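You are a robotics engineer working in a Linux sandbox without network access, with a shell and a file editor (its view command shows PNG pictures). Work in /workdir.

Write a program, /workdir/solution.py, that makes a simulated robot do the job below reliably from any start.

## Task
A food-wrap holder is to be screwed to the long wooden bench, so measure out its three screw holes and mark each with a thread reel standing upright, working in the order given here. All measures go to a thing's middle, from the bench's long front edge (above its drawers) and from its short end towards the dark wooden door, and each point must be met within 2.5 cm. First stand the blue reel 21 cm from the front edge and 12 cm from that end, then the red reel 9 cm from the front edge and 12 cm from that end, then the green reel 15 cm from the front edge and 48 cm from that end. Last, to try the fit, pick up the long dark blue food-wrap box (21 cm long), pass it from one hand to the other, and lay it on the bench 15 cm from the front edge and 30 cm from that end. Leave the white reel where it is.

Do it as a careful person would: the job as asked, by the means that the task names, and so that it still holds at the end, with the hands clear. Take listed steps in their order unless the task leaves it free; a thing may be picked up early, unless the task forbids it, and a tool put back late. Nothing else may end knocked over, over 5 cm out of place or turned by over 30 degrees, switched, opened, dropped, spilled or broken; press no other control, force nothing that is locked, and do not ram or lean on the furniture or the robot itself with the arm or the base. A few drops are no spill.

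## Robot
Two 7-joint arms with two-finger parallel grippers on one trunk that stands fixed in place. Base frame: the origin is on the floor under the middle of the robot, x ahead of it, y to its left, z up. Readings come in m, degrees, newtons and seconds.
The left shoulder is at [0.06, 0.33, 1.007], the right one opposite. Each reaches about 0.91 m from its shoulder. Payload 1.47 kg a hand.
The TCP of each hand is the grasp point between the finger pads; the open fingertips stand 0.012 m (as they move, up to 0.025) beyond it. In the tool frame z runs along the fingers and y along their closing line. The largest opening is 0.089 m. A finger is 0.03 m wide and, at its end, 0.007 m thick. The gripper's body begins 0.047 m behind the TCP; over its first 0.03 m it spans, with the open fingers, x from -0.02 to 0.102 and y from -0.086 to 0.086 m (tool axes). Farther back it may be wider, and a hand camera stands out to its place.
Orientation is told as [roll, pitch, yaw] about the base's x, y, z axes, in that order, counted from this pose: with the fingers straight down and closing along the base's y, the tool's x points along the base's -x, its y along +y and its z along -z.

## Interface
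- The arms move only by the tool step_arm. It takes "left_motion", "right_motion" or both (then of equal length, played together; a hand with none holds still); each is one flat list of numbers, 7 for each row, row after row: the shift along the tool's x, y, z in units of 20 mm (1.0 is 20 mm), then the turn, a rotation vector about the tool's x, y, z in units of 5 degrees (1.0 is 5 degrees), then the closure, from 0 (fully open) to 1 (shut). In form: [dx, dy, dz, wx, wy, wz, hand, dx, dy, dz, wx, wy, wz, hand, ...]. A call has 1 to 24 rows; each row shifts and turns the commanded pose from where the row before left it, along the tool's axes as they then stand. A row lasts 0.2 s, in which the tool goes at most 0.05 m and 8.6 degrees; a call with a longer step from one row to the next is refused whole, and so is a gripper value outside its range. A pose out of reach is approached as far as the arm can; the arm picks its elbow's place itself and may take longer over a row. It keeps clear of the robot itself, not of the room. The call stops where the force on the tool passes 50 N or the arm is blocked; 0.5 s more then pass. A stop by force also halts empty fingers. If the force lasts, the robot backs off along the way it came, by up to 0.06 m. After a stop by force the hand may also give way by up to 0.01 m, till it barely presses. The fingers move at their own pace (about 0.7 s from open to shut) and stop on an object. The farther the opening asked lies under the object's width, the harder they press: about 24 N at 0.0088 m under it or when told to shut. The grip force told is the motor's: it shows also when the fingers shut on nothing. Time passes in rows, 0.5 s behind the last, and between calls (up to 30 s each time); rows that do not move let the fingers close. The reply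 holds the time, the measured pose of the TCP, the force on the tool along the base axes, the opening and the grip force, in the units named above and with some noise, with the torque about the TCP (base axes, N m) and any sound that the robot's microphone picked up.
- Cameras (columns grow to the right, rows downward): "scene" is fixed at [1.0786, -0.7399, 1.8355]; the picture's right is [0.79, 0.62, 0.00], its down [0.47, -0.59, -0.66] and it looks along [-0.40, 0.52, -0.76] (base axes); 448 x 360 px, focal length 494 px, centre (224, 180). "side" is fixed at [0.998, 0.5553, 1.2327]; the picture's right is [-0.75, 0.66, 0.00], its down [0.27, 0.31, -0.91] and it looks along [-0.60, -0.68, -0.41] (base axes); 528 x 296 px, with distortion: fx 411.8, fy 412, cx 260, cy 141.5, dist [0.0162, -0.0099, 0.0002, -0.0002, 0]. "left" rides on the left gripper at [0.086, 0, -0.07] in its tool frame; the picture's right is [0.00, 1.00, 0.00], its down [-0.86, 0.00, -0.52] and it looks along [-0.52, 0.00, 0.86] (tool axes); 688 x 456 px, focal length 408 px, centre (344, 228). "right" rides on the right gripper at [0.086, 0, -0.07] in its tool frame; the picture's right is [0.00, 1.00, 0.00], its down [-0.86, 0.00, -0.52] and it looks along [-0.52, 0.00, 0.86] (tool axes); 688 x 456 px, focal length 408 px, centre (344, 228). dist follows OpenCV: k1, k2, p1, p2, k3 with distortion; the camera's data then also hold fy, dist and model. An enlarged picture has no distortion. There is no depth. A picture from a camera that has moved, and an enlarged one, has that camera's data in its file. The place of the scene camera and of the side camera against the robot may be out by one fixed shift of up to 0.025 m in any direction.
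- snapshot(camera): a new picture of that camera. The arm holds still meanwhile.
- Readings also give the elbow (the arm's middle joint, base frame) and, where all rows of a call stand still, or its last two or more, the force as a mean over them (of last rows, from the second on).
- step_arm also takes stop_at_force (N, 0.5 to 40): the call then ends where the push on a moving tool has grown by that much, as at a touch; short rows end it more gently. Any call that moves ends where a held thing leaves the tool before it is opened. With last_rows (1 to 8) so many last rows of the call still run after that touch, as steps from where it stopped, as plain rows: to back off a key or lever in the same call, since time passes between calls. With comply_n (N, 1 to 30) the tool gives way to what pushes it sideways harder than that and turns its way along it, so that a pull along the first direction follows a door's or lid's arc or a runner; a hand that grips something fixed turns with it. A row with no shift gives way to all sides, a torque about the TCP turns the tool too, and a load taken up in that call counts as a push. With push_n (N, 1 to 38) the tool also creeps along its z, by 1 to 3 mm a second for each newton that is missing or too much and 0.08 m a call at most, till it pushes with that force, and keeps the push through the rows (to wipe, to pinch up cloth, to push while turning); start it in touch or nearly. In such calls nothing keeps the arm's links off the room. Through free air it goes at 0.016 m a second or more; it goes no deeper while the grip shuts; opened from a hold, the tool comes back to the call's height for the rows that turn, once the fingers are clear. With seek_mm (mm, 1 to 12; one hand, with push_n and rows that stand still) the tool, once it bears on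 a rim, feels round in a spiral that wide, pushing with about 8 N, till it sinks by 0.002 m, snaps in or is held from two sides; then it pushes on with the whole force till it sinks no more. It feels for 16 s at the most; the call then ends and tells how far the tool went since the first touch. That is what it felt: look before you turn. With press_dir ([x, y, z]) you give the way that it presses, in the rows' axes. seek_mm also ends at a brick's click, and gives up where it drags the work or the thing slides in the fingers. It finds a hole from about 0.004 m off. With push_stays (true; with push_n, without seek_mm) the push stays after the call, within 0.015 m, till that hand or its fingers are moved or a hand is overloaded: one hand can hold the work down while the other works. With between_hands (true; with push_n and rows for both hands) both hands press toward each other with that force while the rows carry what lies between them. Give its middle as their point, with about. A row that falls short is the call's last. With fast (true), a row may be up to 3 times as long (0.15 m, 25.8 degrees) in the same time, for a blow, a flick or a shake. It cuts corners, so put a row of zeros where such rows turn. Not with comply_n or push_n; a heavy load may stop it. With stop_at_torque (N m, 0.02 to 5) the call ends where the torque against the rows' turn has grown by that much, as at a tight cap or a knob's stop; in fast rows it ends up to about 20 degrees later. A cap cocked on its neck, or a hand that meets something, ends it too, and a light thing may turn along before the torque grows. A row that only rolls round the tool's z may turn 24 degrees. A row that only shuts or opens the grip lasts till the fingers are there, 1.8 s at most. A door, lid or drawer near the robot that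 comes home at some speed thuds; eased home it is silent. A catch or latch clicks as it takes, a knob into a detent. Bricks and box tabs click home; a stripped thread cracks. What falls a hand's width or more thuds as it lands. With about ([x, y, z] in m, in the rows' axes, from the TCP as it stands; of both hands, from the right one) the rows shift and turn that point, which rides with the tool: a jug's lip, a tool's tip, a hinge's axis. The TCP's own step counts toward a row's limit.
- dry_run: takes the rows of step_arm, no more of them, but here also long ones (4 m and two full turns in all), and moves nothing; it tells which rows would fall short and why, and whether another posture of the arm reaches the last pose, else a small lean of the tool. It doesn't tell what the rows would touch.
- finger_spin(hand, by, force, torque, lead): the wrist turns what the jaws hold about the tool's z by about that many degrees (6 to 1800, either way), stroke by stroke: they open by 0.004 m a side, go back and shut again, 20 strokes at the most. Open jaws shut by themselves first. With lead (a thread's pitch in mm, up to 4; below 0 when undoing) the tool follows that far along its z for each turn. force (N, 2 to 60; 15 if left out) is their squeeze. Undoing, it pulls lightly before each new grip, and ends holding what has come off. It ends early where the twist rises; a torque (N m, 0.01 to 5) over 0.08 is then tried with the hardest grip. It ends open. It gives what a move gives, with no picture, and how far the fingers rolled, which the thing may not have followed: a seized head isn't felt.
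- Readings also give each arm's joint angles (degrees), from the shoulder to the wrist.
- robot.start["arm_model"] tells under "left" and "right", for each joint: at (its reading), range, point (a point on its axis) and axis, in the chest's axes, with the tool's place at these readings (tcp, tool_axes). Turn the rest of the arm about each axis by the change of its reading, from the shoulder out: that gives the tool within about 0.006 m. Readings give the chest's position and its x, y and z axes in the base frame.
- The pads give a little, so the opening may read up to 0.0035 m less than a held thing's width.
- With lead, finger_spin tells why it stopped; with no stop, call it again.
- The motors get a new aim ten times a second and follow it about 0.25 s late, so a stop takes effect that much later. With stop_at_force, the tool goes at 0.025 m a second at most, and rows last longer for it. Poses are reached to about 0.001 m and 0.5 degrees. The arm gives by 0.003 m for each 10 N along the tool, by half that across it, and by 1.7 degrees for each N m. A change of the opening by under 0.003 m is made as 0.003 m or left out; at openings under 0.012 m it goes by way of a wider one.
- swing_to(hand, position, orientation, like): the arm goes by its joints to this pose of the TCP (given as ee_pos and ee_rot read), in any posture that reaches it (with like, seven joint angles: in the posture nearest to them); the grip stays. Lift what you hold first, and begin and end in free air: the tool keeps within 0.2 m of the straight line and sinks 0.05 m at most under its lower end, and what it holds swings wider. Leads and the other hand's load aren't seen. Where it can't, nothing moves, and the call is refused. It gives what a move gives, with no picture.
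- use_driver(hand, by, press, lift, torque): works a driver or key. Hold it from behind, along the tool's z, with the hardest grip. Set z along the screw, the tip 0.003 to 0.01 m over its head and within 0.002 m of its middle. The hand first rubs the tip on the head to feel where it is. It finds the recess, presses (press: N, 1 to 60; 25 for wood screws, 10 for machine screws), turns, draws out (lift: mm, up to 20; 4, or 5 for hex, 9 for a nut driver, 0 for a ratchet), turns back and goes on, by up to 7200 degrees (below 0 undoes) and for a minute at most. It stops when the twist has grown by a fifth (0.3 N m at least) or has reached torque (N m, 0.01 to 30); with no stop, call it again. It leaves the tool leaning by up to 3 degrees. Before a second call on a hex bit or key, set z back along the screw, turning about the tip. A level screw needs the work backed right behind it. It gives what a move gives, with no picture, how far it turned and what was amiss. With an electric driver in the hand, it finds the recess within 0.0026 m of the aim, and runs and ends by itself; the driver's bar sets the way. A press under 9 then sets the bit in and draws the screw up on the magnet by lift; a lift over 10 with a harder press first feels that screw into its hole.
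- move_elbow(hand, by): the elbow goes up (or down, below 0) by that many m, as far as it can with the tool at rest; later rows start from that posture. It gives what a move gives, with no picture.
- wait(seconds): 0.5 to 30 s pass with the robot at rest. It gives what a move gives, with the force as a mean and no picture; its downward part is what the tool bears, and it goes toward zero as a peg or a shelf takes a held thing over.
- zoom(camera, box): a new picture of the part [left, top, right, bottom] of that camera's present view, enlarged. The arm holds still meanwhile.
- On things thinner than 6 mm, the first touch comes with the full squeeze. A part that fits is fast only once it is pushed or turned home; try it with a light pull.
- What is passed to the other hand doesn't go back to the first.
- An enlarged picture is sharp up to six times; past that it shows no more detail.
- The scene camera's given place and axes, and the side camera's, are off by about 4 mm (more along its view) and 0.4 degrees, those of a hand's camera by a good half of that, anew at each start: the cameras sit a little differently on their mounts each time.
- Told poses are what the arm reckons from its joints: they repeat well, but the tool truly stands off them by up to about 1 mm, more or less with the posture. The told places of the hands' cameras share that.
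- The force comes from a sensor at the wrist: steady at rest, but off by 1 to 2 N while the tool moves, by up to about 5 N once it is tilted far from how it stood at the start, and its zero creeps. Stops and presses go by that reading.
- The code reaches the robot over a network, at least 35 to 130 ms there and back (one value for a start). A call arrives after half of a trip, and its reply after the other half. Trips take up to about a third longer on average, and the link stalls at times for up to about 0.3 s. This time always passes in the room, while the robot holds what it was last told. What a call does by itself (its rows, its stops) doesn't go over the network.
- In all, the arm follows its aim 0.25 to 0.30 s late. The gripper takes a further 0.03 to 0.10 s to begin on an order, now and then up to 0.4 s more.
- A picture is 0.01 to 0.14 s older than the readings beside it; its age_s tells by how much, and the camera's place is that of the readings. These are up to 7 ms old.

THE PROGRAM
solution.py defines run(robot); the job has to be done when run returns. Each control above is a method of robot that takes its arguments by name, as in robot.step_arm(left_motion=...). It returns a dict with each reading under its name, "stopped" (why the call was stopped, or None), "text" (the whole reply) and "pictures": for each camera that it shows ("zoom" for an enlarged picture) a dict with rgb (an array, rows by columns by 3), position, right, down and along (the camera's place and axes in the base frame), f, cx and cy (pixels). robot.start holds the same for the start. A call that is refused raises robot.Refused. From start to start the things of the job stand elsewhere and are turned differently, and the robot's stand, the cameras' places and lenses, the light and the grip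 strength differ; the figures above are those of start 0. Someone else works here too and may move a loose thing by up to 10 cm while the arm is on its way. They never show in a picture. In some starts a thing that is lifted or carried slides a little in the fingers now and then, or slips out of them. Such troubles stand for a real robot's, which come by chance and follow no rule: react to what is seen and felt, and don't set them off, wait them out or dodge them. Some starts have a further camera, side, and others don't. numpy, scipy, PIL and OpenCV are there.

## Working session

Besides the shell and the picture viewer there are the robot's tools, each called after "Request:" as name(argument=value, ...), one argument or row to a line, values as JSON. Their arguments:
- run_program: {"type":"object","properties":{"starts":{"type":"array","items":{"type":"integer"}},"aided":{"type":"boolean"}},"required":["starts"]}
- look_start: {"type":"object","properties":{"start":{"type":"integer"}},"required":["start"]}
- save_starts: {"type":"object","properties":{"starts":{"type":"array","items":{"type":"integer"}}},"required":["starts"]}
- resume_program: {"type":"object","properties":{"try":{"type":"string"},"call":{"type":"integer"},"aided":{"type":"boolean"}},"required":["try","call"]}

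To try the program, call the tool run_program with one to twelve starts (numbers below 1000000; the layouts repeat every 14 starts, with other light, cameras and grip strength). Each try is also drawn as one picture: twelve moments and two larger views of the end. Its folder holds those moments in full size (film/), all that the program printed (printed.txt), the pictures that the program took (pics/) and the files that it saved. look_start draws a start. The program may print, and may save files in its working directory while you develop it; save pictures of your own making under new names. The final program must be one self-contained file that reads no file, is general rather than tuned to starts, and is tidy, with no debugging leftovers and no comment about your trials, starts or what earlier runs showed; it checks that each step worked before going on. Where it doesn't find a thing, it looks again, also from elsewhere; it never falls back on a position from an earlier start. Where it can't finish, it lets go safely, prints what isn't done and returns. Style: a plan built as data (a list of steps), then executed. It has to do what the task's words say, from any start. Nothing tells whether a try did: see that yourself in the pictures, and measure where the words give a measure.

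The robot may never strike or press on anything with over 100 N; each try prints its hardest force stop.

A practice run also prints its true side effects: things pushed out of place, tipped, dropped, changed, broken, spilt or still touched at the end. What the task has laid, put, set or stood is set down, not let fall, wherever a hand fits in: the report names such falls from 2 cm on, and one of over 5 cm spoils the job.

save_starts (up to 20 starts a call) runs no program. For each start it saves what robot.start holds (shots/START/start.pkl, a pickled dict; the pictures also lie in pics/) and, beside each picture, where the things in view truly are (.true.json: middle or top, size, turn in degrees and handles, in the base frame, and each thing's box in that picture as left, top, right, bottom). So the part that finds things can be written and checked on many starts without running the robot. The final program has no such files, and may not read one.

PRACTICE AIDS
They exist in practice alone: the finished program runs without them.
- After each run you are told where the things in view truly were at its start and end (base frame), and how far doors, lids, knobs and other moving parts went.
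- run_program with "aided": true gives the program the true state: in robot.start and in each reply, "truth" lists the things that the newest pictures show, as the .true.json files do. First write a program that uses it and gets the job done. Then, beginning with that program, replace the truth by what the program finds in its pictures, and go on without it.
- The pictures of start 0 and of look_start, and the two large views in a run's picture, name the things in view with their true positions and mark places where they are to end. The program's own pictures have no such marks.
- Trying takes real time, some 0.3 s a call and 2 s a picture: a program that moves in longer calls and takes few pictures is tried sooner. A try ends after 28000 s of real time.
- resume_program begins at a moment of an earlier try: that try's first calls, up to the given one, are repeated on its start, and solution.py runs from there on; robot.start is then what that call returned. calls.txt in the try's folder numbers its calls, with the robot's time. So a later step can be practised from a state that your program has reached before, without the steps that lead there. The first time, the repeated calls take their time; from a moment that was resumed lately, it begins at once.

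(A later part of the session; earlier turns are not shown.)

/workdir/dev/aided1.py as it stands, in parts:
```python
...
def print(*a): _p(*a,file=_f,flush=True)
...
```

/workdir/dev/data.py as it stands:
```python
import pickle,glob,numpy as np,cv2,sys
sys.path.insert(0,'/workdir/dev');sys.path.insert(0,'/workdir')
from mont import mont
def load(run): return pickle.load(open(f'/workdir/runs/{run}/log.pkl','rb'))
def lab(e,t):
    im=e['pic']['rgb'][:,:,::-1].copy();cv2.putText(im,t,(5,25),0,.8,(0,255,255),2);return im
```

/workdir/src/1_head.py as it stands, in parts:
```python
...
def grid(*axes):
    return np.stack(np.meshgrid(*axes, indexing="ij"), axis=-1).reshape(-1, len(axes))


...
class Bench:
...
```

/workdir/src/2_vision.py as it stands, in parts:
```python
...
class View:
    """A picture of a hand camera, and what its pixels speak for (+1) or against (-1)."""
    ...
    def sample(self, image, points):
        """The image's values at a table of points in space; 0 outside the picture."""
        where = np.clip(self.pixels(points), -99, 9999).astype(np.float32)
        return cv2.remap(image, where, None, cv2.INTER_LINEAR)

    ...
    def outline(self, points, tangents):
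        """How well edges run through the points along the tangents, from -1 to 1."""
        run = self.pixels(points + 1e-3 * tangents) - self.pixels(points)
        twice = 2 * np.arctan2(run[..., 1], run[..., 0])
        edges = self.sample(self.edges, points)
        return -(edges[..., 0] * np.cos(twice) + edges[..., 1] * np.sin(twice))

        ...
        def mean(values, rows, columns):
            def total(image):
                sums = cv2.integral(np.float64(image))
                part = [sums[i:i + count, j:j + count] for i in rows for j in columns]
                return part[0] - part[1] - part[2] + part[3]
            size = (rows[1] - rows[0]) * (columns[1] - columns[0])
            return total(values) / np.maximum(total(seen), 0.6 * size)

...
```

Request:
resume_program(
  try="016_start21",
  call=130,
  aided=true,
)

```text
start 21: the program ran to its end; ended at 244 s after 3 calls; force stops 0; side effects: reel tipped; reel is still touched; picture: runs/021_start21/film.png
truly, at the start (base frame, m): blue thread reel middle [0.666, -0.012, 0.82], turned 110.0 degrees; front edge strip top [0.597, -0.58, 0.8], turned -90.0 degrees; red thread reel middle [0.606, -0.008, 0.82], turned 52.0 degrees; green thread reel middle [0.647, 0.06, 0.82], turned 154.0 degrees; food wrap box middle [0.682, -0.197, 0.825], turned 180.0 degrees; white thread reel middle [0.76, 0.03, 0.82], turned 180.0 degrees
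truly, at the end (base frame, m): blue thread reel middle [0.681, 0.246, 0.82], turned 125.0 degrees; red thread reel middle [0.398, -0.283, 0.936], turned -97.0 degrees; green thread reel middle [0.647, 0.06, 0.82], turned 154.0 degrees; food wrap box middle [0.682, -0.197, 0.825], turned 180.0 degrees; white thread reel middle [0.76, 0.03, 0.82], turned 180.0 degrees; red bean cup middle [0.83, 0.25, 0.83], turned 180.0 degrees; spoon drawer middle [0.675, 0.057, 0.663], slid to 0.0 (shut 0.0, open 0.32); small water jug middle [0.866, 0.1, 0.86], turned 180.0 degrees; egg middle [0.88, -0.036, 0.824], turned 34.0 degrees; egg dish middle [0.88, -0.06, 0.811], turned 180.0 degrees; steel ice beaker middle [0.94, 0.28, 0.84], turned 180.0 degrees; egg middle [0.88, -0.084, 0.824], turned 34.0 degrees; chopstick drawer middle [0.674, -0.368, 0.663], slid to 0.0 (shut 0.0, open 0.32); batter jug middle [0.856, -0.23, 0.85], turned 180.0 degrees
truly, parts that move: spoon drawer slides from 0 (shut) to 320 (open) mm: 0 at the start, 0 to 0 on the way, 0 at the end; chopstick drawer slides from 0 (shut) to 320 (open) mm: 0 at the start, 0 to 0 on the way, 0 at the end; egg steamer start key slides from 0 (shut) to 3 (open) mm: -0 at the start, -0 to -0 on the way, -0 at the end
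left [  0.626   0.142   0.893 -58.455 -24.101] 0.0 18.7 [-0.4, 0.3, -0.3] [-0.01, -0.04, -0.01] [175.3, -76.0, -89.1, 51.0, -84.4, 123.2, -13.1]
right [  0.389  -0.286   0.947 188.424 -44.537] 0.0295 24.3 [-0.6, -0.1, 0.9] [-0.01, 0.04, 0.0] [45.1, -80.7, -57.0, 175.9, -85.0, 45.9, -132.0]
None
{'blue thread reel': ([0.681, 0.246, 0.82], 125.0, 0, ''), 'red thread reel': ([0.398, -0.283, 0.936], -97.0, 130, ''), 'green thread reel': ([0.647, 0.06, 0.82], 154.0, 0, ''), 'food wrap box': ([0.682, -0.197, 0.825], 180.0, 0, [0.21, 0.045, 0.05]), 'white thread reel': ([0.76, 0.03, 0.82], 180.0, 0, '')}
```

```bash
cd /workdir/dev; grep "truth.*reel" ../runs/008_start11/dbg.txt | awk '{a[$2]=$0} END{for(k in a) print a[k]}'; cat > t2.py <<'E'
from vis import *
Z=pickle.load(open('../runs/009_start11/zoom.pkl','rb'));B=Bench(np.array([.47,.37,.8]),0.)
C={'blue':(.682,.246),'red':(.561,.247),'green':(.621,-.11)};ims=[]
for name,z in Z:
    v=View(z,np.array([0,0,5.]),np.eye(3),0)
    c=np.r_[C[name],.82]
    def rim(t):
        a=np.linspace(0,2*np.pi,80,endpoint=False)[:,None];sp=np.cos(a)*[1,0,0]+np.sin(a)*[0,1,0]
        return v.outline(np.c_[t,np.full(len(t),.8385)][:,None]+.0157*sp,np.cross([0,0,1],sp)+0*t[:,:1,None]).mean(1)
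    G=grid(np.arange(-.006,.006,.0003),np.arange(-.006,.006,.0003))+c[:2];c[:2]=G[rim(G).argmax()]
    a0=math.atan2(*(v.eye-c)[1::-1]);a=a0+np.radians(np.linspace(-65,65,200));h=np.linspace(.015,-.015,200)
    P=c+np.stack(np.broadcast_arrays(.0142*np.cos(a)[None],.0142*np.sin(a)[None],h[:,None]),-1)
    im=v.sample(np.float32(z['rgb']),P)[...,{'red':0,'green':1,'blue':2}[name]];L=np.log(im+3)
    L=cv2.GaussianBlur(L,(0,0),1.5);L=L-np.median(L[40:],axis=0);L-=cv2.GaussianBlur(L,(0,0),30)
    print(name,c.round(4),round(math.degrees(a0)),L[40:].std().round(4),z['f'])
    ims.append(np.uint8(np.clip(128+L*2000,0,255)))
cv2.imwrite('a.png',cv2.resize(np.hstack(ims),None,fx=1.2,fy=1.2))
E
python t2.py
```

```text
        truth red thread reel [0.597, 0.007, 0.82] -172.0 0
        truth white thread reel [0.76, 0.03, 0.82] 180.0 0
        truth green thread reel [0.618, 0.076, 0.82] -89.0 0
        truth blue thread reel [0.682, 0.246, 0.82] -172.0 180
blue [0.6829 0.2475 0.82  ] -169 0.0428 1240.1
blue [0.6814 0.2472 0.82  ] -119 0.0296 1240.1
red [0.5607 0.2467 0.82  ] -170 0.0354 1240.1
red [0.5589 0.2461 0.82  ] -119 0.0319 1240.1
green [ 0.6183 -0.116   0.82  ] 168 0.0387 1240.1
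green [ 0.6192 -0.1151  0.82  ] 129 0.0308 1240.1
```

View /workdir/dev/a.png

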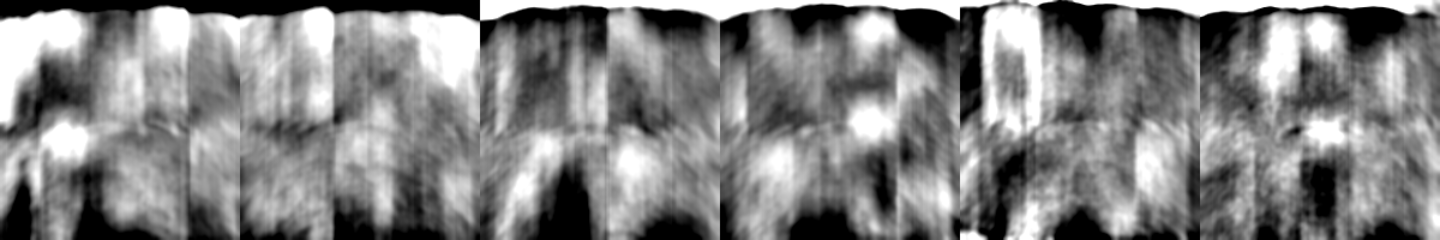

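```bash
cd /workdir && cat dev/build.sh && dev/build.sh && diff solution.py dev/final_v1.py && echo same; cat src/1_head.py src/3_arms.py src/4_plan.py
```

```text
#!/bin/bash
cd /workdir
cat src/*.py > solution.py
for f in "$@"; do cat dev/$f.py >> solution.py; done
python -c "import ast;ast.parse(open('solution.py').read())" && wc -l solution.py
1129 solution.py
same
"""Mark three screw holes on the bench with thread reels, then try the fit with the food-wrap box.

The bench's corner, the reels and the box are found by fitting their shapes to the pictures of the
hand cameras.  PLAN is then worked off in order.  After every action the bench is looked at again,
and the first step that does not hold is done next; so a thing that has slipped, fallen over or been
moved is dealt with like any other.

A hand's pose is [x, y, z, heading, lean].  The heading is the direction of the hand's camera side,
and the lean tips the fingers from straight down towards it (degrees).  The closing line stays level.
"""
import itertools
import math
import re
from collections import Counter
from contextlib import suppress
from dataclasses import dataclass, replace
from functools import cached_property, lru_cache

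import cv2
import numpy as np
from scipy.ndimage import binary_opening
from scipy.spatial import cKDTree
from scipy.spatial.transform import Rotation


@dataclass(frozen=True)
class Step:
    action: str
    thing: str
    from_front: float
    from_end: float


PLAN = [
    Step("stand", "blue reel", from_front=0.21, from_end=0.12),
    Step("stand", "red reel", from_front=0.09, from_end=0.12),
    Step("stand", "green reel", from_front=0.15, from_end=0.48),
    Step("pass and lay", "box", from_front=0.15, from_end=0.30),
]

AIM = 0.012                     # a thing just placed that is farther off than this is placed again
DISTURBED = 0.020               # the same for a thing whose step has been passed
TRIES = 10                      # actions that one step may take

REEL_RADIUS, REEL_HALF = 0.0157, 0.020
THREAD_RADIUS, THREAD_HALF = 0.0135, 0.0155
UPRIGHT, LYING, UPSIDE_DOWN = 90, 0, -90                        # the rise of a thing at rest
HALF_TUMBLE = 0.087             # how far a reel travels in half a turn head over heels
BOX_HALVES = [(0.105, 0.0225, 0.025), (0.105, 0.025, 0.0225)]   # on either kind of long face

SIDE = {"left": 1, "right": -1}
OTHER = {"left": "right", "right": "left"}
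SHOULDER = {hand: np.array([0.06, 0.33 * side, 1.007]) for hand, side in SIDE.items()}
FULL_OPENING = 0.089


class Trouble(Exception):
    """An action has not gone as planned."""


class FellShort(Trouble):
    """The arm could not follow a move to its end."""


# ---------------------------------------------------------------- geometry

def turned(heading, rise=0.0):
    """Axes whose x points along `heading` and rises by `rise` (degrees; numbers or arrays)."""
    angles = np.stack(np.broadcast_arrays(heading, np.negative(rise)), axis=-1)
    return Rotation.from_euler("ZY", angles, degrees=True).as_matrix()


def tool_axes(pose):
    return turned(pose[3], pose[4]) * [1, -1, -1]


def wrap(angle, period=360.0):
    return (angle + period / 2) % period - period / 2


def azimuth(hand, point):
    """The direction from the hand's shoulder to the point."""
    x, y = point[:2] - SHOULDER[hand][:2]
    return math.degrees(math.atan2(y, x))


def untwisted(hand, point, heading):
    """The heading, counted the way round that the wrist can take at this point."""
    return azimuth(hand, point) + wrap(heading - azimuth(hand, point))


def raised(pose, by):
    return pose + [0, 0, by, 0, 0]


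def backed(pose, by):
    """The pose drawn back along the fingers."""
    return pose - np.r_[by * tool_axes(pose)[:, 2], 0, 0]


def bringing(point, pose, target, heading, lean):
    """The pose with this heading and lean that brings a point, held as at `pose`, to `target`."""
    held = (point - pose[:3]) @ tool_axes(pose)
    return np.r_[target - tool_axes([0, 0, 0, heading, lean]) @ held, heading, lean]


def grid(*axes):
    return np.stack(np.meshgrid(*axes, indexing="ij"), axis=-1).reshape(-1, len(axes))


@dataclass(frozen=True)
class Bench:
    corner: np.ndarray          # where the front edge meets the door end, on the top
    heading: float              # direction from the front edge to the back

    @property
    def top(self):
        return self.corner[2]

    def point(self, from_front, from_end, height=0.0):
        local = np.stack(np.broadcast_arrays(from_front, np.negative(from_end), height), axis=-1)
        return self.corner + local @ turned(self.heading).T

    def measures(self, point):
        """Distances from the front edge and from the door end."""
        return ((point - self.corner) @ turned(self.heading))[..., :2] * [1, -1]


@dataclass(frozen=True)
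class Thing:
    """A reel or the box.  Its own x is its long axis, and on a reel points to the top."""
    name: str
    centre: np.ndarray
    heading: float
    rise: float
    half: tuple = (REEL_HALF, REEL_RADIUS, REEL_RADIUS)

    @cached_property
    def axes(self):
        return turned(self.heading, self.rise)

    @property
    def on_end(self):
        return abs(self.rise) > 45

    def distance(self, points):
        """How far the points are from the surface (below 0: inside)."""
        local = np.abs((points - self.centre) @ self.axes)
        if self.name == "box":
            beyond = local - self.half
        else:
            beyond = np.stack([local[..., 0], np.hypot(local[..., 1], local[..., 2])], -1) - self.half[:2]
        return np.linalg.norm(np.maximum(beyond, 0), axis=-1) + np.minimum(beyond.max(axis=-1), 0)

    def corners(self, margin=0.0):
        return self.centre + (grid(*[(-1, 1)] * 3) * np.add(self.half, margin)) @ self.axes.T

    def spine(self):
        """Points along the long axis."""
        length = self.half[0] - self.half[1]
        return self.centre + np.linspace(-length, length, 2 + int(length / 0.01))[:, None] * self.axes[:, 0]


def carried(thing, pick, pose):
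    """The thing, taken at `pick`, as it is when the hand has come to `pose`."""
    turn = tool_axes(pose) @ tool_axes(pick).T
    x, y, z = turn @ thing.axes[:, 0]
    return replace(thing, centre=pose[:3] + turn @ (thing.centre - pick[:3]),
                   heading=math.degrees(math.atan2(y, x)), rise=math.degrees(math.atan2(z, math.hypot(x, y))))


def has_fallen(reel, before):
    return reel.on_end != before.on_end or before.centre[2] - reel.centre[2] > 0.015


def top_first(reel, before):
    """The reel with its axis towards its top.  Its ends look alike, so this is judged from how it was before.

    A reel that falls, or falls over, turns head over heels towards where it goes."""
    axis, way = reel.axes[:, 0], (reel.centre - before.centre) * [1, 1, 0] * has_fallen(reel, before)
    if not reel.on_end:
        way = (way @ axis) * axis       # the rest of its way it has rolled
    tumble = Rotation.from_rotvec(np.cross([0, 0, math.pi / HALF_TUMBLE], way))
    if tumble.apply(before.axes[:, 0]) @ axis > 0:
        return reel
    return replace(reel, heading=reel.heading + 180, rise=-reel.rise)


def fingertip(opening):
    """How far the fingertips stand beyond the TCP."""
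    return 0.025 - 0.013 * (opening / FULL_OPENING) ** 3


def finger_blocks(opening):
    """Both fingers with their links, as (x, y, z) ranges in the tool's frame."""
    tip, inner = fingertip(opening), opening / 2
    parts = [(0.007, tip - 0.018, tip), (0.014, tip - 0.045, tip - 0.018), (0.034, -0.047, tip - 0.045)]
    return [((-0.015, 0.015), (side * inner, side * (inner + thick)), (near, far))
            for side in (-1, 1) for thick, near, far in parts]




# ---------------------------------------------------------------- arms

STILL = [0] * 6             # a row that does not move
LAG = 3                     # rows by which the stop for a lost load comes behind its loss


class Arms:
    """The robot, moved by poses; a move that does not arrive raises Trouble."""

    def __init__(self, robot):
        self.robot = robot
        self.state = robot.start
        self.asked = {hand: self.opening(hand) for hand in SIDE}
        self.last_hold = {}         # the pose in which each hand last held something

    def call(self, control, **arguments):
        try:
            return getattr(self.robot, control)(**arguments)
        except self.robot.Refused as refusal:
            raise Trouble(f"{control} was refused ({refusal})") from refusal

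    def frame(self, hand):
        turn = Rotation.from_euler("xyz", self.state[f"{hand}_ee_rot"], degrees=True)
        return np.array(self.state[f"{hand}_ee_pos"]), turn.as_matrix() * [-1, 1, -1]

    def joints(self, hand):
        return np.array(self.state[f"{hand}_joint angles"])

    def pose(self, hand):
        tcp, axes = self.frame(hand)
        heading, lean = np.degrees([math.atan2(axes[0, 1], -axes[1, 1]), math.atan2(axes[2, 0], -axes[2, 2])])
        roughly = azimuth(hand, tcp) + SIDE[hand] * self.joints(hand)[6]
        return np.r_[tcp, roughly + wrap(heading - roughly), lean]

    def opening(self, hand):
        return min(self.state[f"{hand}_opening"], FULL_OPENING)

    def holds(self, hand):
        return self.opening(hand) > 0.015 and self.state[f"{hand}_finger_force"] > 2

    def is_at(self, hand, pose):
        error = np.abs(self.pose(hand) - pose)
        return error[:3].max() < 0.004 and error[3:].max() < 3

    def look(self, hand):
        picture = self.call("snapshot", camera=hand)["pictures"][hand]
        return View(picture, *self.frame(hand), self.opening(hand))

    def path(self, hand, way, pace, turn):
        """Poses from here along the way, `pace` metres and `turn` degrees apart at most."""
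        poses = [self.pose(hand)]
        for end in way:
            change = end - poses[-1]
            count = math.ceil(max(np.linalg.norm(change[:3]) / pace, np.linalg.norm(change[3:]) / turn, 1))
            poses.extend(np.linspace(poses[-1], end, count + 1)[1:])
        return poses

    def rows(self, hand, path):
        """The shifts and turns that lead along the path."""
        tcp, axes = self.frame(hand)
        rows = []
        for pose in path[1:]:
            twist = Rotation.from_matrix(axes.T @ tool_axes(pose)).as_rotvec(degrees=True)
            rows.append([*(pose[:3] - tcp) @ axes / 0.02, *twist / 5])
            tcp, axes = pose[:3], tool_axes(pose)
        return rows

    def motion(self, hand, rows):
        closure = 1 - self.asked[hand] / FULL_OPENING
        return {f"{hand}_motion": [float(value) for row in rows for value in (*row, closure)]}

    def play(self, hand, path, **options):
        """Follow the path; tell why that was stopped, if it was.

        With a load, each call ends in still rows, so that the row of a stop tells where the load was lost."""
        rows, still = self.rows(hand, path), [STILL] * LAG if self.holds(hand) else []
        for first in range(0, len(rows), 24 - len(still)):
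            part = rows[first:first + 24 - len(still)]
            self.state = self.call("step_arm", **self.motion(hand, part + still), **options)
            stopped = self.state["stopped"]
            lost = re.search(r"row (\d+).*left the tool", stopped or "")
            if lost:
                self.last_hold[hand] = path[first + np.clip(int(lost[1]) - LAG, 0, len(part))]
            elif self.holds(hand):
                self.last_hold[hand] = self.pose(hand)
            if stopped:
                return stopped
        return None

    def can_follow(self, hand, way):
        with suppress(Trouble):
            rows = self.rows(hand, self.path(hand, way, 0.3, 70))
            return "fall short" not in self.call("dry_run", **self.motion(hand, rows))["text"]
        return False

    def move(self, hand, *way, opening=None, pace=0.04, turn=7.5, **options):
        if opening is not None:
            self.asked[hand] = opening
        for poses in (way, way[-1:]):
            stopped = self.play(hand, self.path(hand, poses, pace, turn), **options)
            if stopped:
                raise Trouble(stopped.split(";")[0])
            if self.is_at(hand, way[-1]):
                return
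        raise FellShort(f"the {hand} hand has fallen short of its aim")

    def feel_down(self, hand, pose):
        """Go slowly down to the pose; tell whether something was touched on the way."""
        return bool(self.play(hand, self.path(hand, [pose], 0.004, 2), stop_at_force=4))

    def grip(self, hand, opening):
        self.asked[hand] = opening
        self.state = self.call("step_arm", **self.motion(hand, [STILL]))

    def swing(self, hand, pose, joints):
        """Go to the pose by the joints, into the posture nearest to the given one."""
        turn = Rotation.from_matrix(tool_axes(pose) * [-1, 1, -1]).as_euler("xyz", degrees=True)
        self.state = self.call("swing_to", hand=hand, position=pose[:3].tolist(), orientation=turn.tolist(),
                               like=joints)


# ---------------------------------------------------------------- choosing grips and ways

HIGH, HOVER, CARRY = 0.16, 0.065, 0.06      # heights over a grip: to travel, to look and to carry
BOX_GRIP, BOX_LEAN = 0.06, 40               # each hand holds the box so far from its middle, so leaning
FIRM, SNUG, LIGHT = 0.008, 0.0045, 0.002    # how far under a thing's width the fingers are told to close
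TIP = 80                                    # a reel is tipped so far, and settles the rest of a quarter turn
BRINK = 0.13                                # what slips nearer to the front edge than this may tumble off
ROOMY = 0.06                                # a wider gap than this is no better


@dataclass(frozen=True)
class Transfer:
    hand: str
    width: float
    opening: float
    pick: np.ndarray
    put: np.ndarray
    place: Thing


@lru_cache
def hand_points(opening):
    """Points on the fingers, the gripper's body, its camera and the wrist, in the tool's frame."""
    blocks = finger_blocks(opening) + [((-0.02, 0.102), (-0.086, 0.086), (-0.077, -0.047)),
                                       ((0.06, 0.115), (-0.03, 0.03), (-0.11, -0.06))]
    points = [grid(*[np.linspace(a, b, 2 + int(abs(b - a) / 0.016)) for a, b in block]) for block in blocks]
    angles = np.linspace(0, 2 * np.pi, 24, endpoint=False)
    for back, radius in ((0.10, 0.05), (0.14, 0.055), (0.19, 0.10), (0.247, 0.13)):
        points.append(np.c_[radius * np.cos(angles), radius * np.sin(angles), np.full(24, -back)])
    return np.concatenate(points)


def stretch(hand, pose):
    """The distance from the shoulder to the wrist, which cannot pass 0.645 m."""
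    along = tool_axes(pose)[:, 2]
    reach = pose[:3] - 0.247 * along - SHOULDER[hand]
    return math.hypot(reach @ along, np.linalg.norm(np.cross(reach, along)) - 0.076)


def grips(thing):
    """The (heading, lean, width) of every way to take hold of the thing."""
    if thing.name == "box":
        return [(thing.heading + turn, BOX_LEAN, 2 * thing.half[1]) for turn in (0, 180)]
    if thing.on_end:
        leans = range(0 if thing.rise == UPRIGHT else -24, 50, 8)
        return [(heading, lean, 2 * REEL_RADIUS) for heading in range(0, 360, 15) for lean in leans]
    return [(thing.heading + turn, lean, 2 * (REEL_HALF if turn % 180 else REEL_RADIUS))
            for turn in range(0, 360, 90) for lean in range(-25, 50, 10)]


def grip_pose(hand, thing, heading, lean):
    heading = untwisted(hand, thing.centre, heading)
    if thing.name == "box":
        return np.r_[thing.centre + turned(heading) @ [-BOX_GRIP, 0, 0.008], heading, lean]
    along = tool_axes([0, 0, 0, heading, lean])[:, 2]
    height = 0.005 - fingertip(2 * REEL_RADIUS) * along[2] + 0.015 * math.hypot(*along[:2])   # tips just clear
    over_middle = height - (REEL_HALF if thing.on_end else REEL_RADIUS)
    return np.r_[thing.centre + along * over_middle / along[2], heading, lean]


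def put_poses(hand, thing, pick, place):
    """The poses in which the thing, taken at `pick`, comes to be as `place`.

    Leaning the hand further tips a reel up: the end that is down, or ahead, comes ahead, or to the top."""
    tipped = place.rise > thing.rise
    if tipped and (pick[4] > 0 or not thing.on_end and abs(wrap(pick[3] - thing.heading)) > 1):
        return []
    alike = np.arange(0, 360, 15 if place.on_end else 180 if thing.name == "box" else 360)
    headings = place.heading + alike + (0 if tipped else pick[3] - thing.heading)
    centre = place.centre + [0, 0, 0.004 * tipped]
    return [bringing(thing.centre, pick, centre, untwisted(hand, centre, heading), pick[4] + TIP * tipped)
            for heading in headings]


class Scene:
    """What is on the bench, as last seen."""

    def __init__(self, bench, things, clutter):
        self.bench, self.things = bench, things
        self.clutter = cKDTree(clutter)

    def gap(self, points, handled=None):
        """How near the points come to anything on the bench but the handled thing."""
        gaps = [thing.distance(points).min() for thing in self.things.values() if thing.name != handled]
        return min(ROOMY, self.clutter.query(points, distance_upper_bound=ROOMY)[0].min(), *gaps)

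    def room(self, place):
        """The free space round a thing that were at this place."""
        return self.gap(place.spine(), place.name) - place.half[1]

    def hand_gap(self, pose, opening, handled):
        points = pose[:3] + hand_points(opening) @ tool_axes(pose).T
        over_bench = self.bench.measures(points)[:, 0] > -0.02
        return -math.inf if (points[over_bench, 2] < self.bench.top).any() else self.gap(points, handled)

    def cost(self, hand, pose, opening, handled):
        """How tight and how awkward a pose is; endless if it is out of reach or meets something."""
        reach = max(stretch(hand, pose), stretch(hand, raised(pose, HIGH)))
        gap = self.hand_gap(pose, opening, handled) if reach < 0.64 else -math.inf
        if gap < 0:
            return math.inf
        twist, crossing = pose[3] - azimuth(hand, pose), max(-SIDE[hand] * pose[1], 0)
        terms = [max(0.018 - gap, 0) / 0.006, max(reach - 0.60, 0) / 0.015, twist / 80, pose[4] / 45, crossing / 0.08]
        return float(np.square(terms).sum())

    def transfers(self, thing, places, hands):
        """The ways to move the thing to one of the places, the best first."""
        def best_two(hand, poses, opening):
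            costs = [(self.cost(hand, pose, opening, thing.name), pose) for pose in poses]
            return sorted((pair for pair in costs if pair[0] < math.inf), key=lambda pair: pair[0])[:2]

        def place_cost(place):
            brink = max(BRINK - self.bench.measures(place.centre)[0], 0) if len(places) > 1 else 0
            return 5 * np.linalg.norm(place.centre - thing.centre) + brink / 0.02

        kinds = {}
        for heading, lean, width in grips(thing):
            kinds.setdefault((lean, width), []).append(heading)
        found = []
        for play, penalty in ((0.026, 0), (0.014, 5)):
            for hand, ((lean, width), headings) in itertools.product(hands, kinds.items()):
                picks = best_two(hand, [grip_pose(hand, thing, heading, lean) for heading in headings], width + play)
                for (pick_cost, pick), place in itertools.product(picks, places):
                    for put_cost, put in best_two(hand, put_poses(hand, thing, pick, place), width + play):
                        cost = pick_cost + put_cost + penalty + place_cost(place)
                        found.append((cost, Transfer(hand, width, width + play, pick, put, place)))
            if any(cost < 5 for cost, _ in found):
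                break
        return [transfer for _, transfer in sorted(found, key=lambda pair: pair[0])]

    def place(self, thing, from_front, from_end, heading, rise):
        """The thing as it would rest at these measures."""
        centre = self.bench.point(from_front, from_end, thing.half[2 if rise == LYING else 0])
        return replace(thing, centre=centre, heading=self.bench.heading + heading, rise=rise)

    def spare_places(self, thing, rise, kept_free=()):
        """A few roomy places on the front half of the bench, the nearest first.

        A reel lies handiest with its top to the robot; tipped from its head, it lies the other way round."""
        rows = (0.14,) if thing.name == "box" else (0.07, 0.11, 0.15)
        heading = 0 if thing.rise == UPSIDE_DOWN else 180
        places = [self.place(thing, u, v, heading, rise) for u, v in grid(rows, np.arange(0.08, 0.85, 0.05))]
        places = [place for place in places if self.room(place) > 0.025
                  and all(other.distance(place.spine()).min() > ROOMY for other in kept_free)]
        return sorted(places, key=lambda place: np.linalg.norm(place.centre - thing.centre))[:12]

    def route(self, thing, transfer):
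        """Poses that carry the thing from pick to put, round the other things rather than over them."""
        pick, put = transfer.pick, transfer.put
        begin = np.r_[self.bench.measures(thing.centre), pick[3]]
        end = np.r_[self.bench.measures(transfer.place.centre), put[3]]

        def pose_at(u, v, heading):
            centre = self.bench.point(u, v, thing.centre[2] - self.bench.top + CARRY)
            return bringing(thing.centre, pick, centre, heading, pick[4])

        def cost(stops):
            total = 0
            for a, b in zip(stops, stops[1:]):
                length = np.linalg.norm((b - a) * [1, 1, 0.001]) / 6
                for u, v, heading in np.linspace(a, b, 6):
                    below = self.place(thing, u, v, thing.heading + heading - pick[3], thing.rise)
                    near = max(0.035 - self.room(below), 0) + max(BRINK - u, 0) ** 2 / 0.2
                    pose = pose_at(u, v, heading)
                    blocked = (self.hand_gap(pose, transfer.opening, thing.name) < 0.01
                               or stretch(transfer.hand, pose) > 0.625)
                    total += length * (1 + near / 0.005 + 100 * blocked)
            return total

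        routes = [np.array([begin, end])]
        for lane, share in grid(np.arange(0.08, 0.23, 0.035), (0.0, 0.25)):
            turn_offs = [[lane, np.interp(k, (0, 1), (begin[1], end[1])), end[2]] for k in (share, 0.75)]
            routes.append(np.array([begin, *turn_offs, end]))
        return [pose_at(*stop) for stop in min(routes, key=cost)] + [raised(put, CARRY)]
```

```bash
cd /workdir && cat src/5_job.py
```

```text
# ---------------------------------------------------------------- the job

CORNER_LOOKOUTS = [(0.66, 0.30), (0.58, 0.15), (0.54, 0.36), (0.60, 0.50), (0.48, 0.20), (0.64, 0.05)]
LOOKOUTS = [        # from the front edge, from the end, height, heading, lean; the hands rest at the first
    {"left": (-0.05, 0.17, 0.29, -180, -15), "right": (-0.05, 0.60, 0.29, 180, -15)},
    {"left": (0.08, 0.08, 0.26, 100, -5), "right": (0.08, 0.70, 0.26, -100, -5)},
    {"left": (0.14, 0.22, 0.28, 0, 25), "right": (0.14, 0.60, 0.28, 0, 25)},
]
RISE = {"stand": UPRIGHT, "pass and lay": LYING}
REST_POSTURE = {"left": [58, -32, -27, 125, -21, 74, -142], "right": [73, -41, -38, 126, -32, 81, -136]}


class Job:
    def __init__(self, robot):
        self.arms = Arms(robot)
        self.bench = self.scene = None
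        self.placed = set()             # the things that a hand has last set down at their places
        self.checked = set()            # the steps that have been seen to hold
        self.box_hands = list(SIDE)     # the hands that may pick up the box
        self.box_passed = False
        self.known = {}                 # each thing as it was last held or surely seen
        self.correction = {}            # a thing that a close look has just shown otherwise than the survey
        self.taken = None               # hand, thing and pick, if something was taken since the last survey
        self.way_back = {}              # for a hand that holds something: where to set it down, and the opening

    # -- looking

    def measure_bench(self):
        """Find the corner at the door end by sight, and the height of the top by a light touch."""
        views, sights = [], []
        for x, y in CORNER_LOOKOUTS:
            self.arms.move("left", np.array([x, y, TABLE_HEIGHT + 0.3, -30, 10]), opening=0)
            views.append(self.arms.look("left"))
            sights.append(sight_corner(views[-1]))
            bench, eye = find_bench(sights)
            if bench:
                break
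        else:
            raise Trouble("the bench's corner is not to be seen")
        scene = Scene(bench, {}, find_clutter([view.read_colours(bench) for view in views], bench))
        spots = bench.point(*grid((0.07, 0.11, 0.15), (0.08, 0.13, 0.18)).T, fingertip(0))
        touch = np.r_[max(spots, key=lambda spot: scene.gap(spot[None])), -10, 10]
        self.arms.move("left", raised(touch, HIGH), raised(touch, 0.04))
        heights = [self.arms.pose("left")[2]]
        while len(heights) < 2 or heights[-2] - heights[-1] > 0.002:
            if not self.arms.feel_down("left", raised(touch, -0.04)):
                raise Trouble("the bench's top is not where it seemed to be")
            heights.append(self.arms.pose("left")[2])
        tcp, axes = self.arms.frame("left")
        top = (tcp + hand_points(0) @ axes.T)[:, 2].min()
        self.bench = Bench(eye + (bench.corner - eye) * (top - eye[2]) / (bench.top - eye[2]), bench.heading)
        self.arms.move("left", raised(touch, HIGH))

    def lookout_pose(self, from_front, from_end, height, heading, lean):
        return np.r_[self.bench.point(from_front, from_end, height), self.bench.heading + heading, lean]

    def rest(self, hand):
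        """Bring the hand to its first lookout, and back into its posture if the elbow has wandered."""
        pose = self.lookout_pose(*LOOKOUTS[0][hand])
        if not self.arms.is_at(hand, pose):
            with suppress(FellShort):
                self.arms.move(hand, pose, opening=0)
        if not self.arms.is_at(hand, pose) or np.abs(self.arms.joints(hand) - REST_POSTURE[hand]).max() > 35:
            with suppress(Trouble):
                self.arms.swing(hand, pose, REST_POSTURE[hand])

    def look(self, hand):
        return self.arms.look(hand).read_colours(self.bench)

    def survey(self):
        """Look the bench over, from more places if a thing is missing.  The hands end at rest."""
        for hand in SIDE:
            self.rest(hand)
        views = [self.look(hand) for hand in SIDE]
        things, self.correction = recognise(views, self.bench, self.correction), {}
        clutter = find_clutter(views, self.bench)
        for lookout in LOOKOUTS[1:]:
            if len(things) < len(PLAN):
                for hand in SIDE:
                    with suppress(FellShort):
                        self.arms.move(hand, self.lookout_pose(*lookout[hand]))
                things = recognise([self.look(hand) for hand in SIDE], self.bench, things)
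        if self.taken:
            hand, thing, pick = self.taken
            self.known[thing.name], self.taken = carried(thing, pick, self.arms.last_hold[hand]), None
        self.scene = Scene(self.bench, {name: self.with_top(thing) for name, thing in things.items()}, clutter)
        for hand in SIDE:
            self.rest(hand)

    def with_top(self, thing, closely=False):
        """The thing just seen; if a reel, with its axis to its top.  A fallen one is only sure from close by."""
        if thing.name == "box":
            return thing
        before = self.known.get(thing.name, thing)
        reel = top_first(thing, before)
        if closely or reel.on_end and not has_fallen(reel, before):
            self.known[reel.name] = reel
        return reel

    def holds(self, step):
        thing = self.scene.things.get(step.thing) if self.scene else None
        if thing is None or step.thing not in self.placed or thing.rise != RISE[step.action]:
            return False
        miss = np.linalg.norm(self.bench.measures(thing.centre) - [step.from_front, step.from_end])
        return miss < (DISTURBED if step in self.checked else AIM)

    def seen(self, name):
        if name not in self.scene.things:
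            raise Trouble(f"the {name} is not to be seen")
        return self.scene.things[name]

    # -- handling

    def choose(self, thing, transfers):
        """The first transfer that the arm can follow from end to end, skipping more and more of like ones."""
        ranks = np.unique(np.geomspace(1, len(transfers), 24).astype(int)) if transfers else []
        for transfer in (transfers[rank - 1] for rank in ranks):
            way = [raised(transfer.pick, HIGH), transfer.pick, *self.scene.route(thing, transfer), transfer.put]
            if self.arms.can_follow(transfer.hand, way + [raised(transfer.put, HIGH)]):
                return transfer
        return None

    def best_transfer(self, thing, places):
        hands = self.box_hands if thing.name == "box" else list(SIDE)
        return self.choose(thing, self.scene.transfers(thing, places, hands))

    def line_up(self, thing, transfer):
        """Hover over the thing till a close look bears out where it is; give the thing and the pick."""
        hand, pick, expected = transfer.hand, transfer.pick, thing
        self.arms.move(hand, raised(pick, HIGH), raised(pick, HOVER), opening=transfer.opening)
        for _ in range(3):
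            seen = look_closely(self.look(hand), self.bench, expected)
            if seen is None:
                break
            seen = self.with_top(seen, closely=True)
            turn = 0 if thing.on_end else wrap(seen.heading - thing.heading)
            if seen.rise != thing.rise or np.linalg.norm(seen.centre - thing.centre) > 0.025 or abs(turn) > 25:
                self.correction = {seen.name: seen}
                break
            pick = bringing(thing.centre, transfer.pick, seen.centre, transfer.pick[3] + turn, transfer.pick[4])
            self.arms.move(hand, raised(pick, HOVER))
            if np.linalg.norm(seen.centre - expected.centre) < 0.008:
                return replace(seen, heading=thing.heading + turn), pick
            expected = seen
        raise Trouble(f"the {thing.name} is not as it seemed from afar")

    def take_hold(self, hand, thing, width):
        """Close a little past the thing's width; the box's depends on the face it lies on, and is felt."""
        narrow, wide = sorted(2 * half[1] for half in BOX_HALVES)
        self.arms.grip(hand, wide - FIRM if thing.name == "box" else width - SNUG)
        if thing.name == "box" and self.arms.opening(hand) < narrow + 0.001:
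            self.arms.grip(hand, narrow - FIRM)
        self.check_hold(hand)

    def check_hold(self, hand):
        if not self.arms.holds(hand):
            raise Trouble(f"the {hand} hand is empty")

    def fetch(self, thing, transfer):
        """Pick the thing up and carry it to above its place."""
        hand = transfer.hand
        thing, pick = self.line_up(thing, transfer)
        self.placed.discard(thing.name)
        self.arms.move(hand, pick, pace=0.02, stop_at_force=5)
        self.way_back[hand] = pick, transfer.opening
        self.taken, self.arms.last_hold[hand] = (hand, thing, pick), pick
        self.take_hold(hand, thing, transfer.width)
        if thing.name == "box":
            self.box_hands = [hand]
        self.carry(hand, *self.scene.route(thing, replace(transfer, pick=pick)))

    def carry(self, hand, *way):
        self.arms.move(hand, *way, pace=0.015, turn=5)
        self.check_hold(hand)

    def set_down(self, hand, put, opening):
        """Lower what the hand holds till the bench bears it, let go and draw back."""
        for _ in range(2):
            self.arms.feel_down(hand, raised(put, -0.012))
            early = self.arms.pose(hand)[2] - put[2]
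            if early < 0.005:
                break
        self.check_hold(hand)
        if early > 0.036:
            raise Trouble(f"something is under what the {hand} hand holds")
        self.release(hand, opening)

    def release(self, hand, opening):
        self.arms.grip(hand, opening)
        self.way_back.pop(hand, None)
        here = self.arms.pose(hand)
        self.arms.move(hand, raised(here, HOVER), pace=0.02)
        self.arms.move(hand, raised(here, HIGH))

    def relocate(self, thing, transfer):
        if transfer is None:
            raise Trouble(f"no hand has a clear way to move the {thing.name}")
        self.fetch(thing, transfer)
        self.set_down(transfer.hand, transfer.put, transfer.opening)

    def let_go_safely(self):
        """Set down what a hand still holds, and lift both hands clear of the bench."""
        for hand in SIDE:
            if hand in self.way_back and self.arms.holds(hand):
                pose, opening = self.way_back[hand]
                with suppress(Trouble):
                    self.arms.move(hand, np.r_[self.arms.pose(hand)[:2], pose[2] + CARRY, self.arms.pose(hand)[3:]],
                                   raised(pose, CARRY), pace=0.02, turn=5)
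                with suppress(Trouble):
                    self.arms.feel_down(hand, raised(self.arms.pose(hand), -CARRY - 0.02))
                    self.release(hand, opening)
            self.way_back.pop(hand, None)
            here = self.arms.pose(hand)
            low = (self.bench.top if self.bench else TABLE_HEIGHT) + HIGH + 0.03 - here[2]
            if low > 0.01:
                with suppress(Trouble):
                    self.arms.move(hand, raised(here, low), pace=0.02)

    # -- the plan's actions

    def stand(self, step):
        """Stand the reel on its point, or do what has to come first: clear the point, or get the reel upright."""
        reel = self.seen(step.thing)
        place = self.scene.place(reel, step.from_front, step.from_end, 0, UPRIGHT)
        for other in self.scene.things.values():
            if other is not reel and other.distance(place.spine()).min() < REEL_RADIUS + 0.008:
                return self.put_aside(other, kept_free=place)
        places = [place] if reel.rise == UPRIGHT else self.scene.spare_places(reel, reel.rise + 90)
        transfer = self.best_transfer(reel, places)
        if transfer is None:
            return self.put_aside(reel, kept_free=reel)
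        self.relocate(reel, transfer)
        if transfer.place is place:
            self.placed.add(reel.name)

    def put_aside(self, thing, kept_free):
        self.relocate(thing, self.best_transfer(thing, self.scene.spare_places(thing, thing.rise, [kept_free])))

    def pass_and_lay(self, step):
        """Pass the box from hand to hand and lay it along the bench; once passed, it stays with that hand."""
        box = self.seen(step.thing)
        place = self.scene.place(box, step.from_front, step.from_end, 90, LYING)
        if self.box_passed:
            self.relocate(box, self.best_transfer(box, [place]))
            return self.placed.add(box.name)
        meeting = self.scene.place(box, step.from_front - 0.03, step.from_end, 90, LYING)
        offers = [transfer for transfer in self.scene.transfers(box, [meeting], self.box_hands)
                  if transfer.put[3] * SIDE[transfer.hand] < 0]
        offer = self.choose(box, offers)
        if offer is None:
            raise Trouble("no hand has a clear way to pick up the box")
        giver, taker = offer.hand, OTHER[offer.hand]
        self.fetch(box, offer)
        self.way_back[giver] = offer.put, offer.opening
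        box = self.level_box(giver, box)
        take = self.hand_over(giver, box, offer.opening + 0.006)
        put = bringing(box.centre, take, place.centre, take[3] + wrap(place.heading - take[3], 180), BOX_LEAN)
        self.carry(taker, raised(put, CARRY))
        self.set_down(taker, put, offer.opening)
        self.placed.add(box.name)

    def level_box(self, hand, box):
        """See with the other hand's camera how the box sits in this hand, and level it if it droops."""
        here = self.arms.pose(hand)
        box = replace(box, centre=here[:3] + turned(here[3]) @ [BOX_GRIP, 0, -0.008], heading=here[3], rise=0)
        for looks_left in (2, 1, 0):
            box, quality = fit_box([self.look(OTHER[hand])], box, along=0.012, height=0.008, rise=6)
            if quality < BOX_SEEN_WHOLE:
                raise Trouble(f"the box is not to be seen in the {hand} hand")
            if abs(box.rise) < 4 or not looks_left:
                return box
            here = self.arms.pose(hand)
            lean = np.clip(here[4] - box.rise, 20, 60)
            centre = np.r_[box.centre[:2], self.bench.top + box.half[2] + CARRY]
            self.carry(hand, bringing(box.centre, here, centre, here[3], lean))
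            box = replace(box, centre=centre, rise=box.rise + lean - here[4])

    def hand_over(self, giver, box, opening):
        """Let the other hand take the box by its free end; give the pose in which it took hold.

        The two hands never squeeze firmly at once, since their forces add up on the carton."""
        taker, firm = OTHER[giver], self.arms.asked[giver]
        along = max(BOX_GRIP, 2 * BOX_GRIP - (box.centre - self.arms.pose(giver)[:3]) @ box.axes[:, 0])
        if along > box.half[0] - 0.015 or abs(box.rise) > 12:
            raise Trouble("the box has slid too far for the other hand to take it")
        heading = untwisted(taker, box.centre, box.heading + 180)
        take = np.r_[box.centre + box.axes @ [along, 0, 0.005], heading, BOX_LEAN - box.rise]
        self.arms.move(taker, backed(take, 0.16), backed(take, 0.06), opening=opening)
        try:
            self.check_hold(giver)
            self.arms.move(taker, take, pace=0.02, stop_at_force=5)
            self.arms.grip(taker, firm + FIRM - LIGHT)
            self.arms.grip(giver, firm + FIRM - LIGHT)
            self.arms.grip(taker, firm)
            self.check_hold(taker)
        except Trouble:
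            self.arms.grip(taker, opening)
            self.arms.grip(giver, firm)
            self.arms.move(taker, backed(take, 0.16), pace=0.02)
            raise
        self.way_back = {taker: (raised(take, -CARRY), opening)}
        self.box_hands, self.box_passed = [taker], True
        self.arms.grip(giver, opening)
        self.arms.move(giver, backed(self.arms.pose(giver), 0.14), pace=0.025)
        self.check_hold(taker)
        return take

    # -- working off the plan

    def attempt(self, action, *arguments):
        try:
            action(*arguments)
            return True
        except Trouble as trouble:
            print(f"Trouble: {trouble}.")
            self.let_go_safely()
            return False

    def work(self):
        actions = {"stand": self.stand, "pass and lay": self.pass_and_lay}
        tries = Counter()
        if not (self.attempt(self.measure_bench) or self.attempt(self.measure_bench)):
            return
        while self.attempt(self.survey) or self.attempt(self.survey):
            self.checked.update(itertools.takewhile(self.holds, PLAN))
            step = next(itertools.filterfalse(self.holds, PLAN), None)
            if step is None or tries[step] == TRIES:
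                return
            tries[step] += 1
            self.attempt(actions[step.action], step)


def run(robot):
    job = Job(robot)
    job.work()
    for step in PLAN:
        print(f"{'Done' if job.holds(step) else 'NOT DONE'}: {step.action} the {step.thing}, "
              f"{step.from_front * 100:.0f} cm from the front edge and {step.from_end * 100:.0f} cm from the end.")
```

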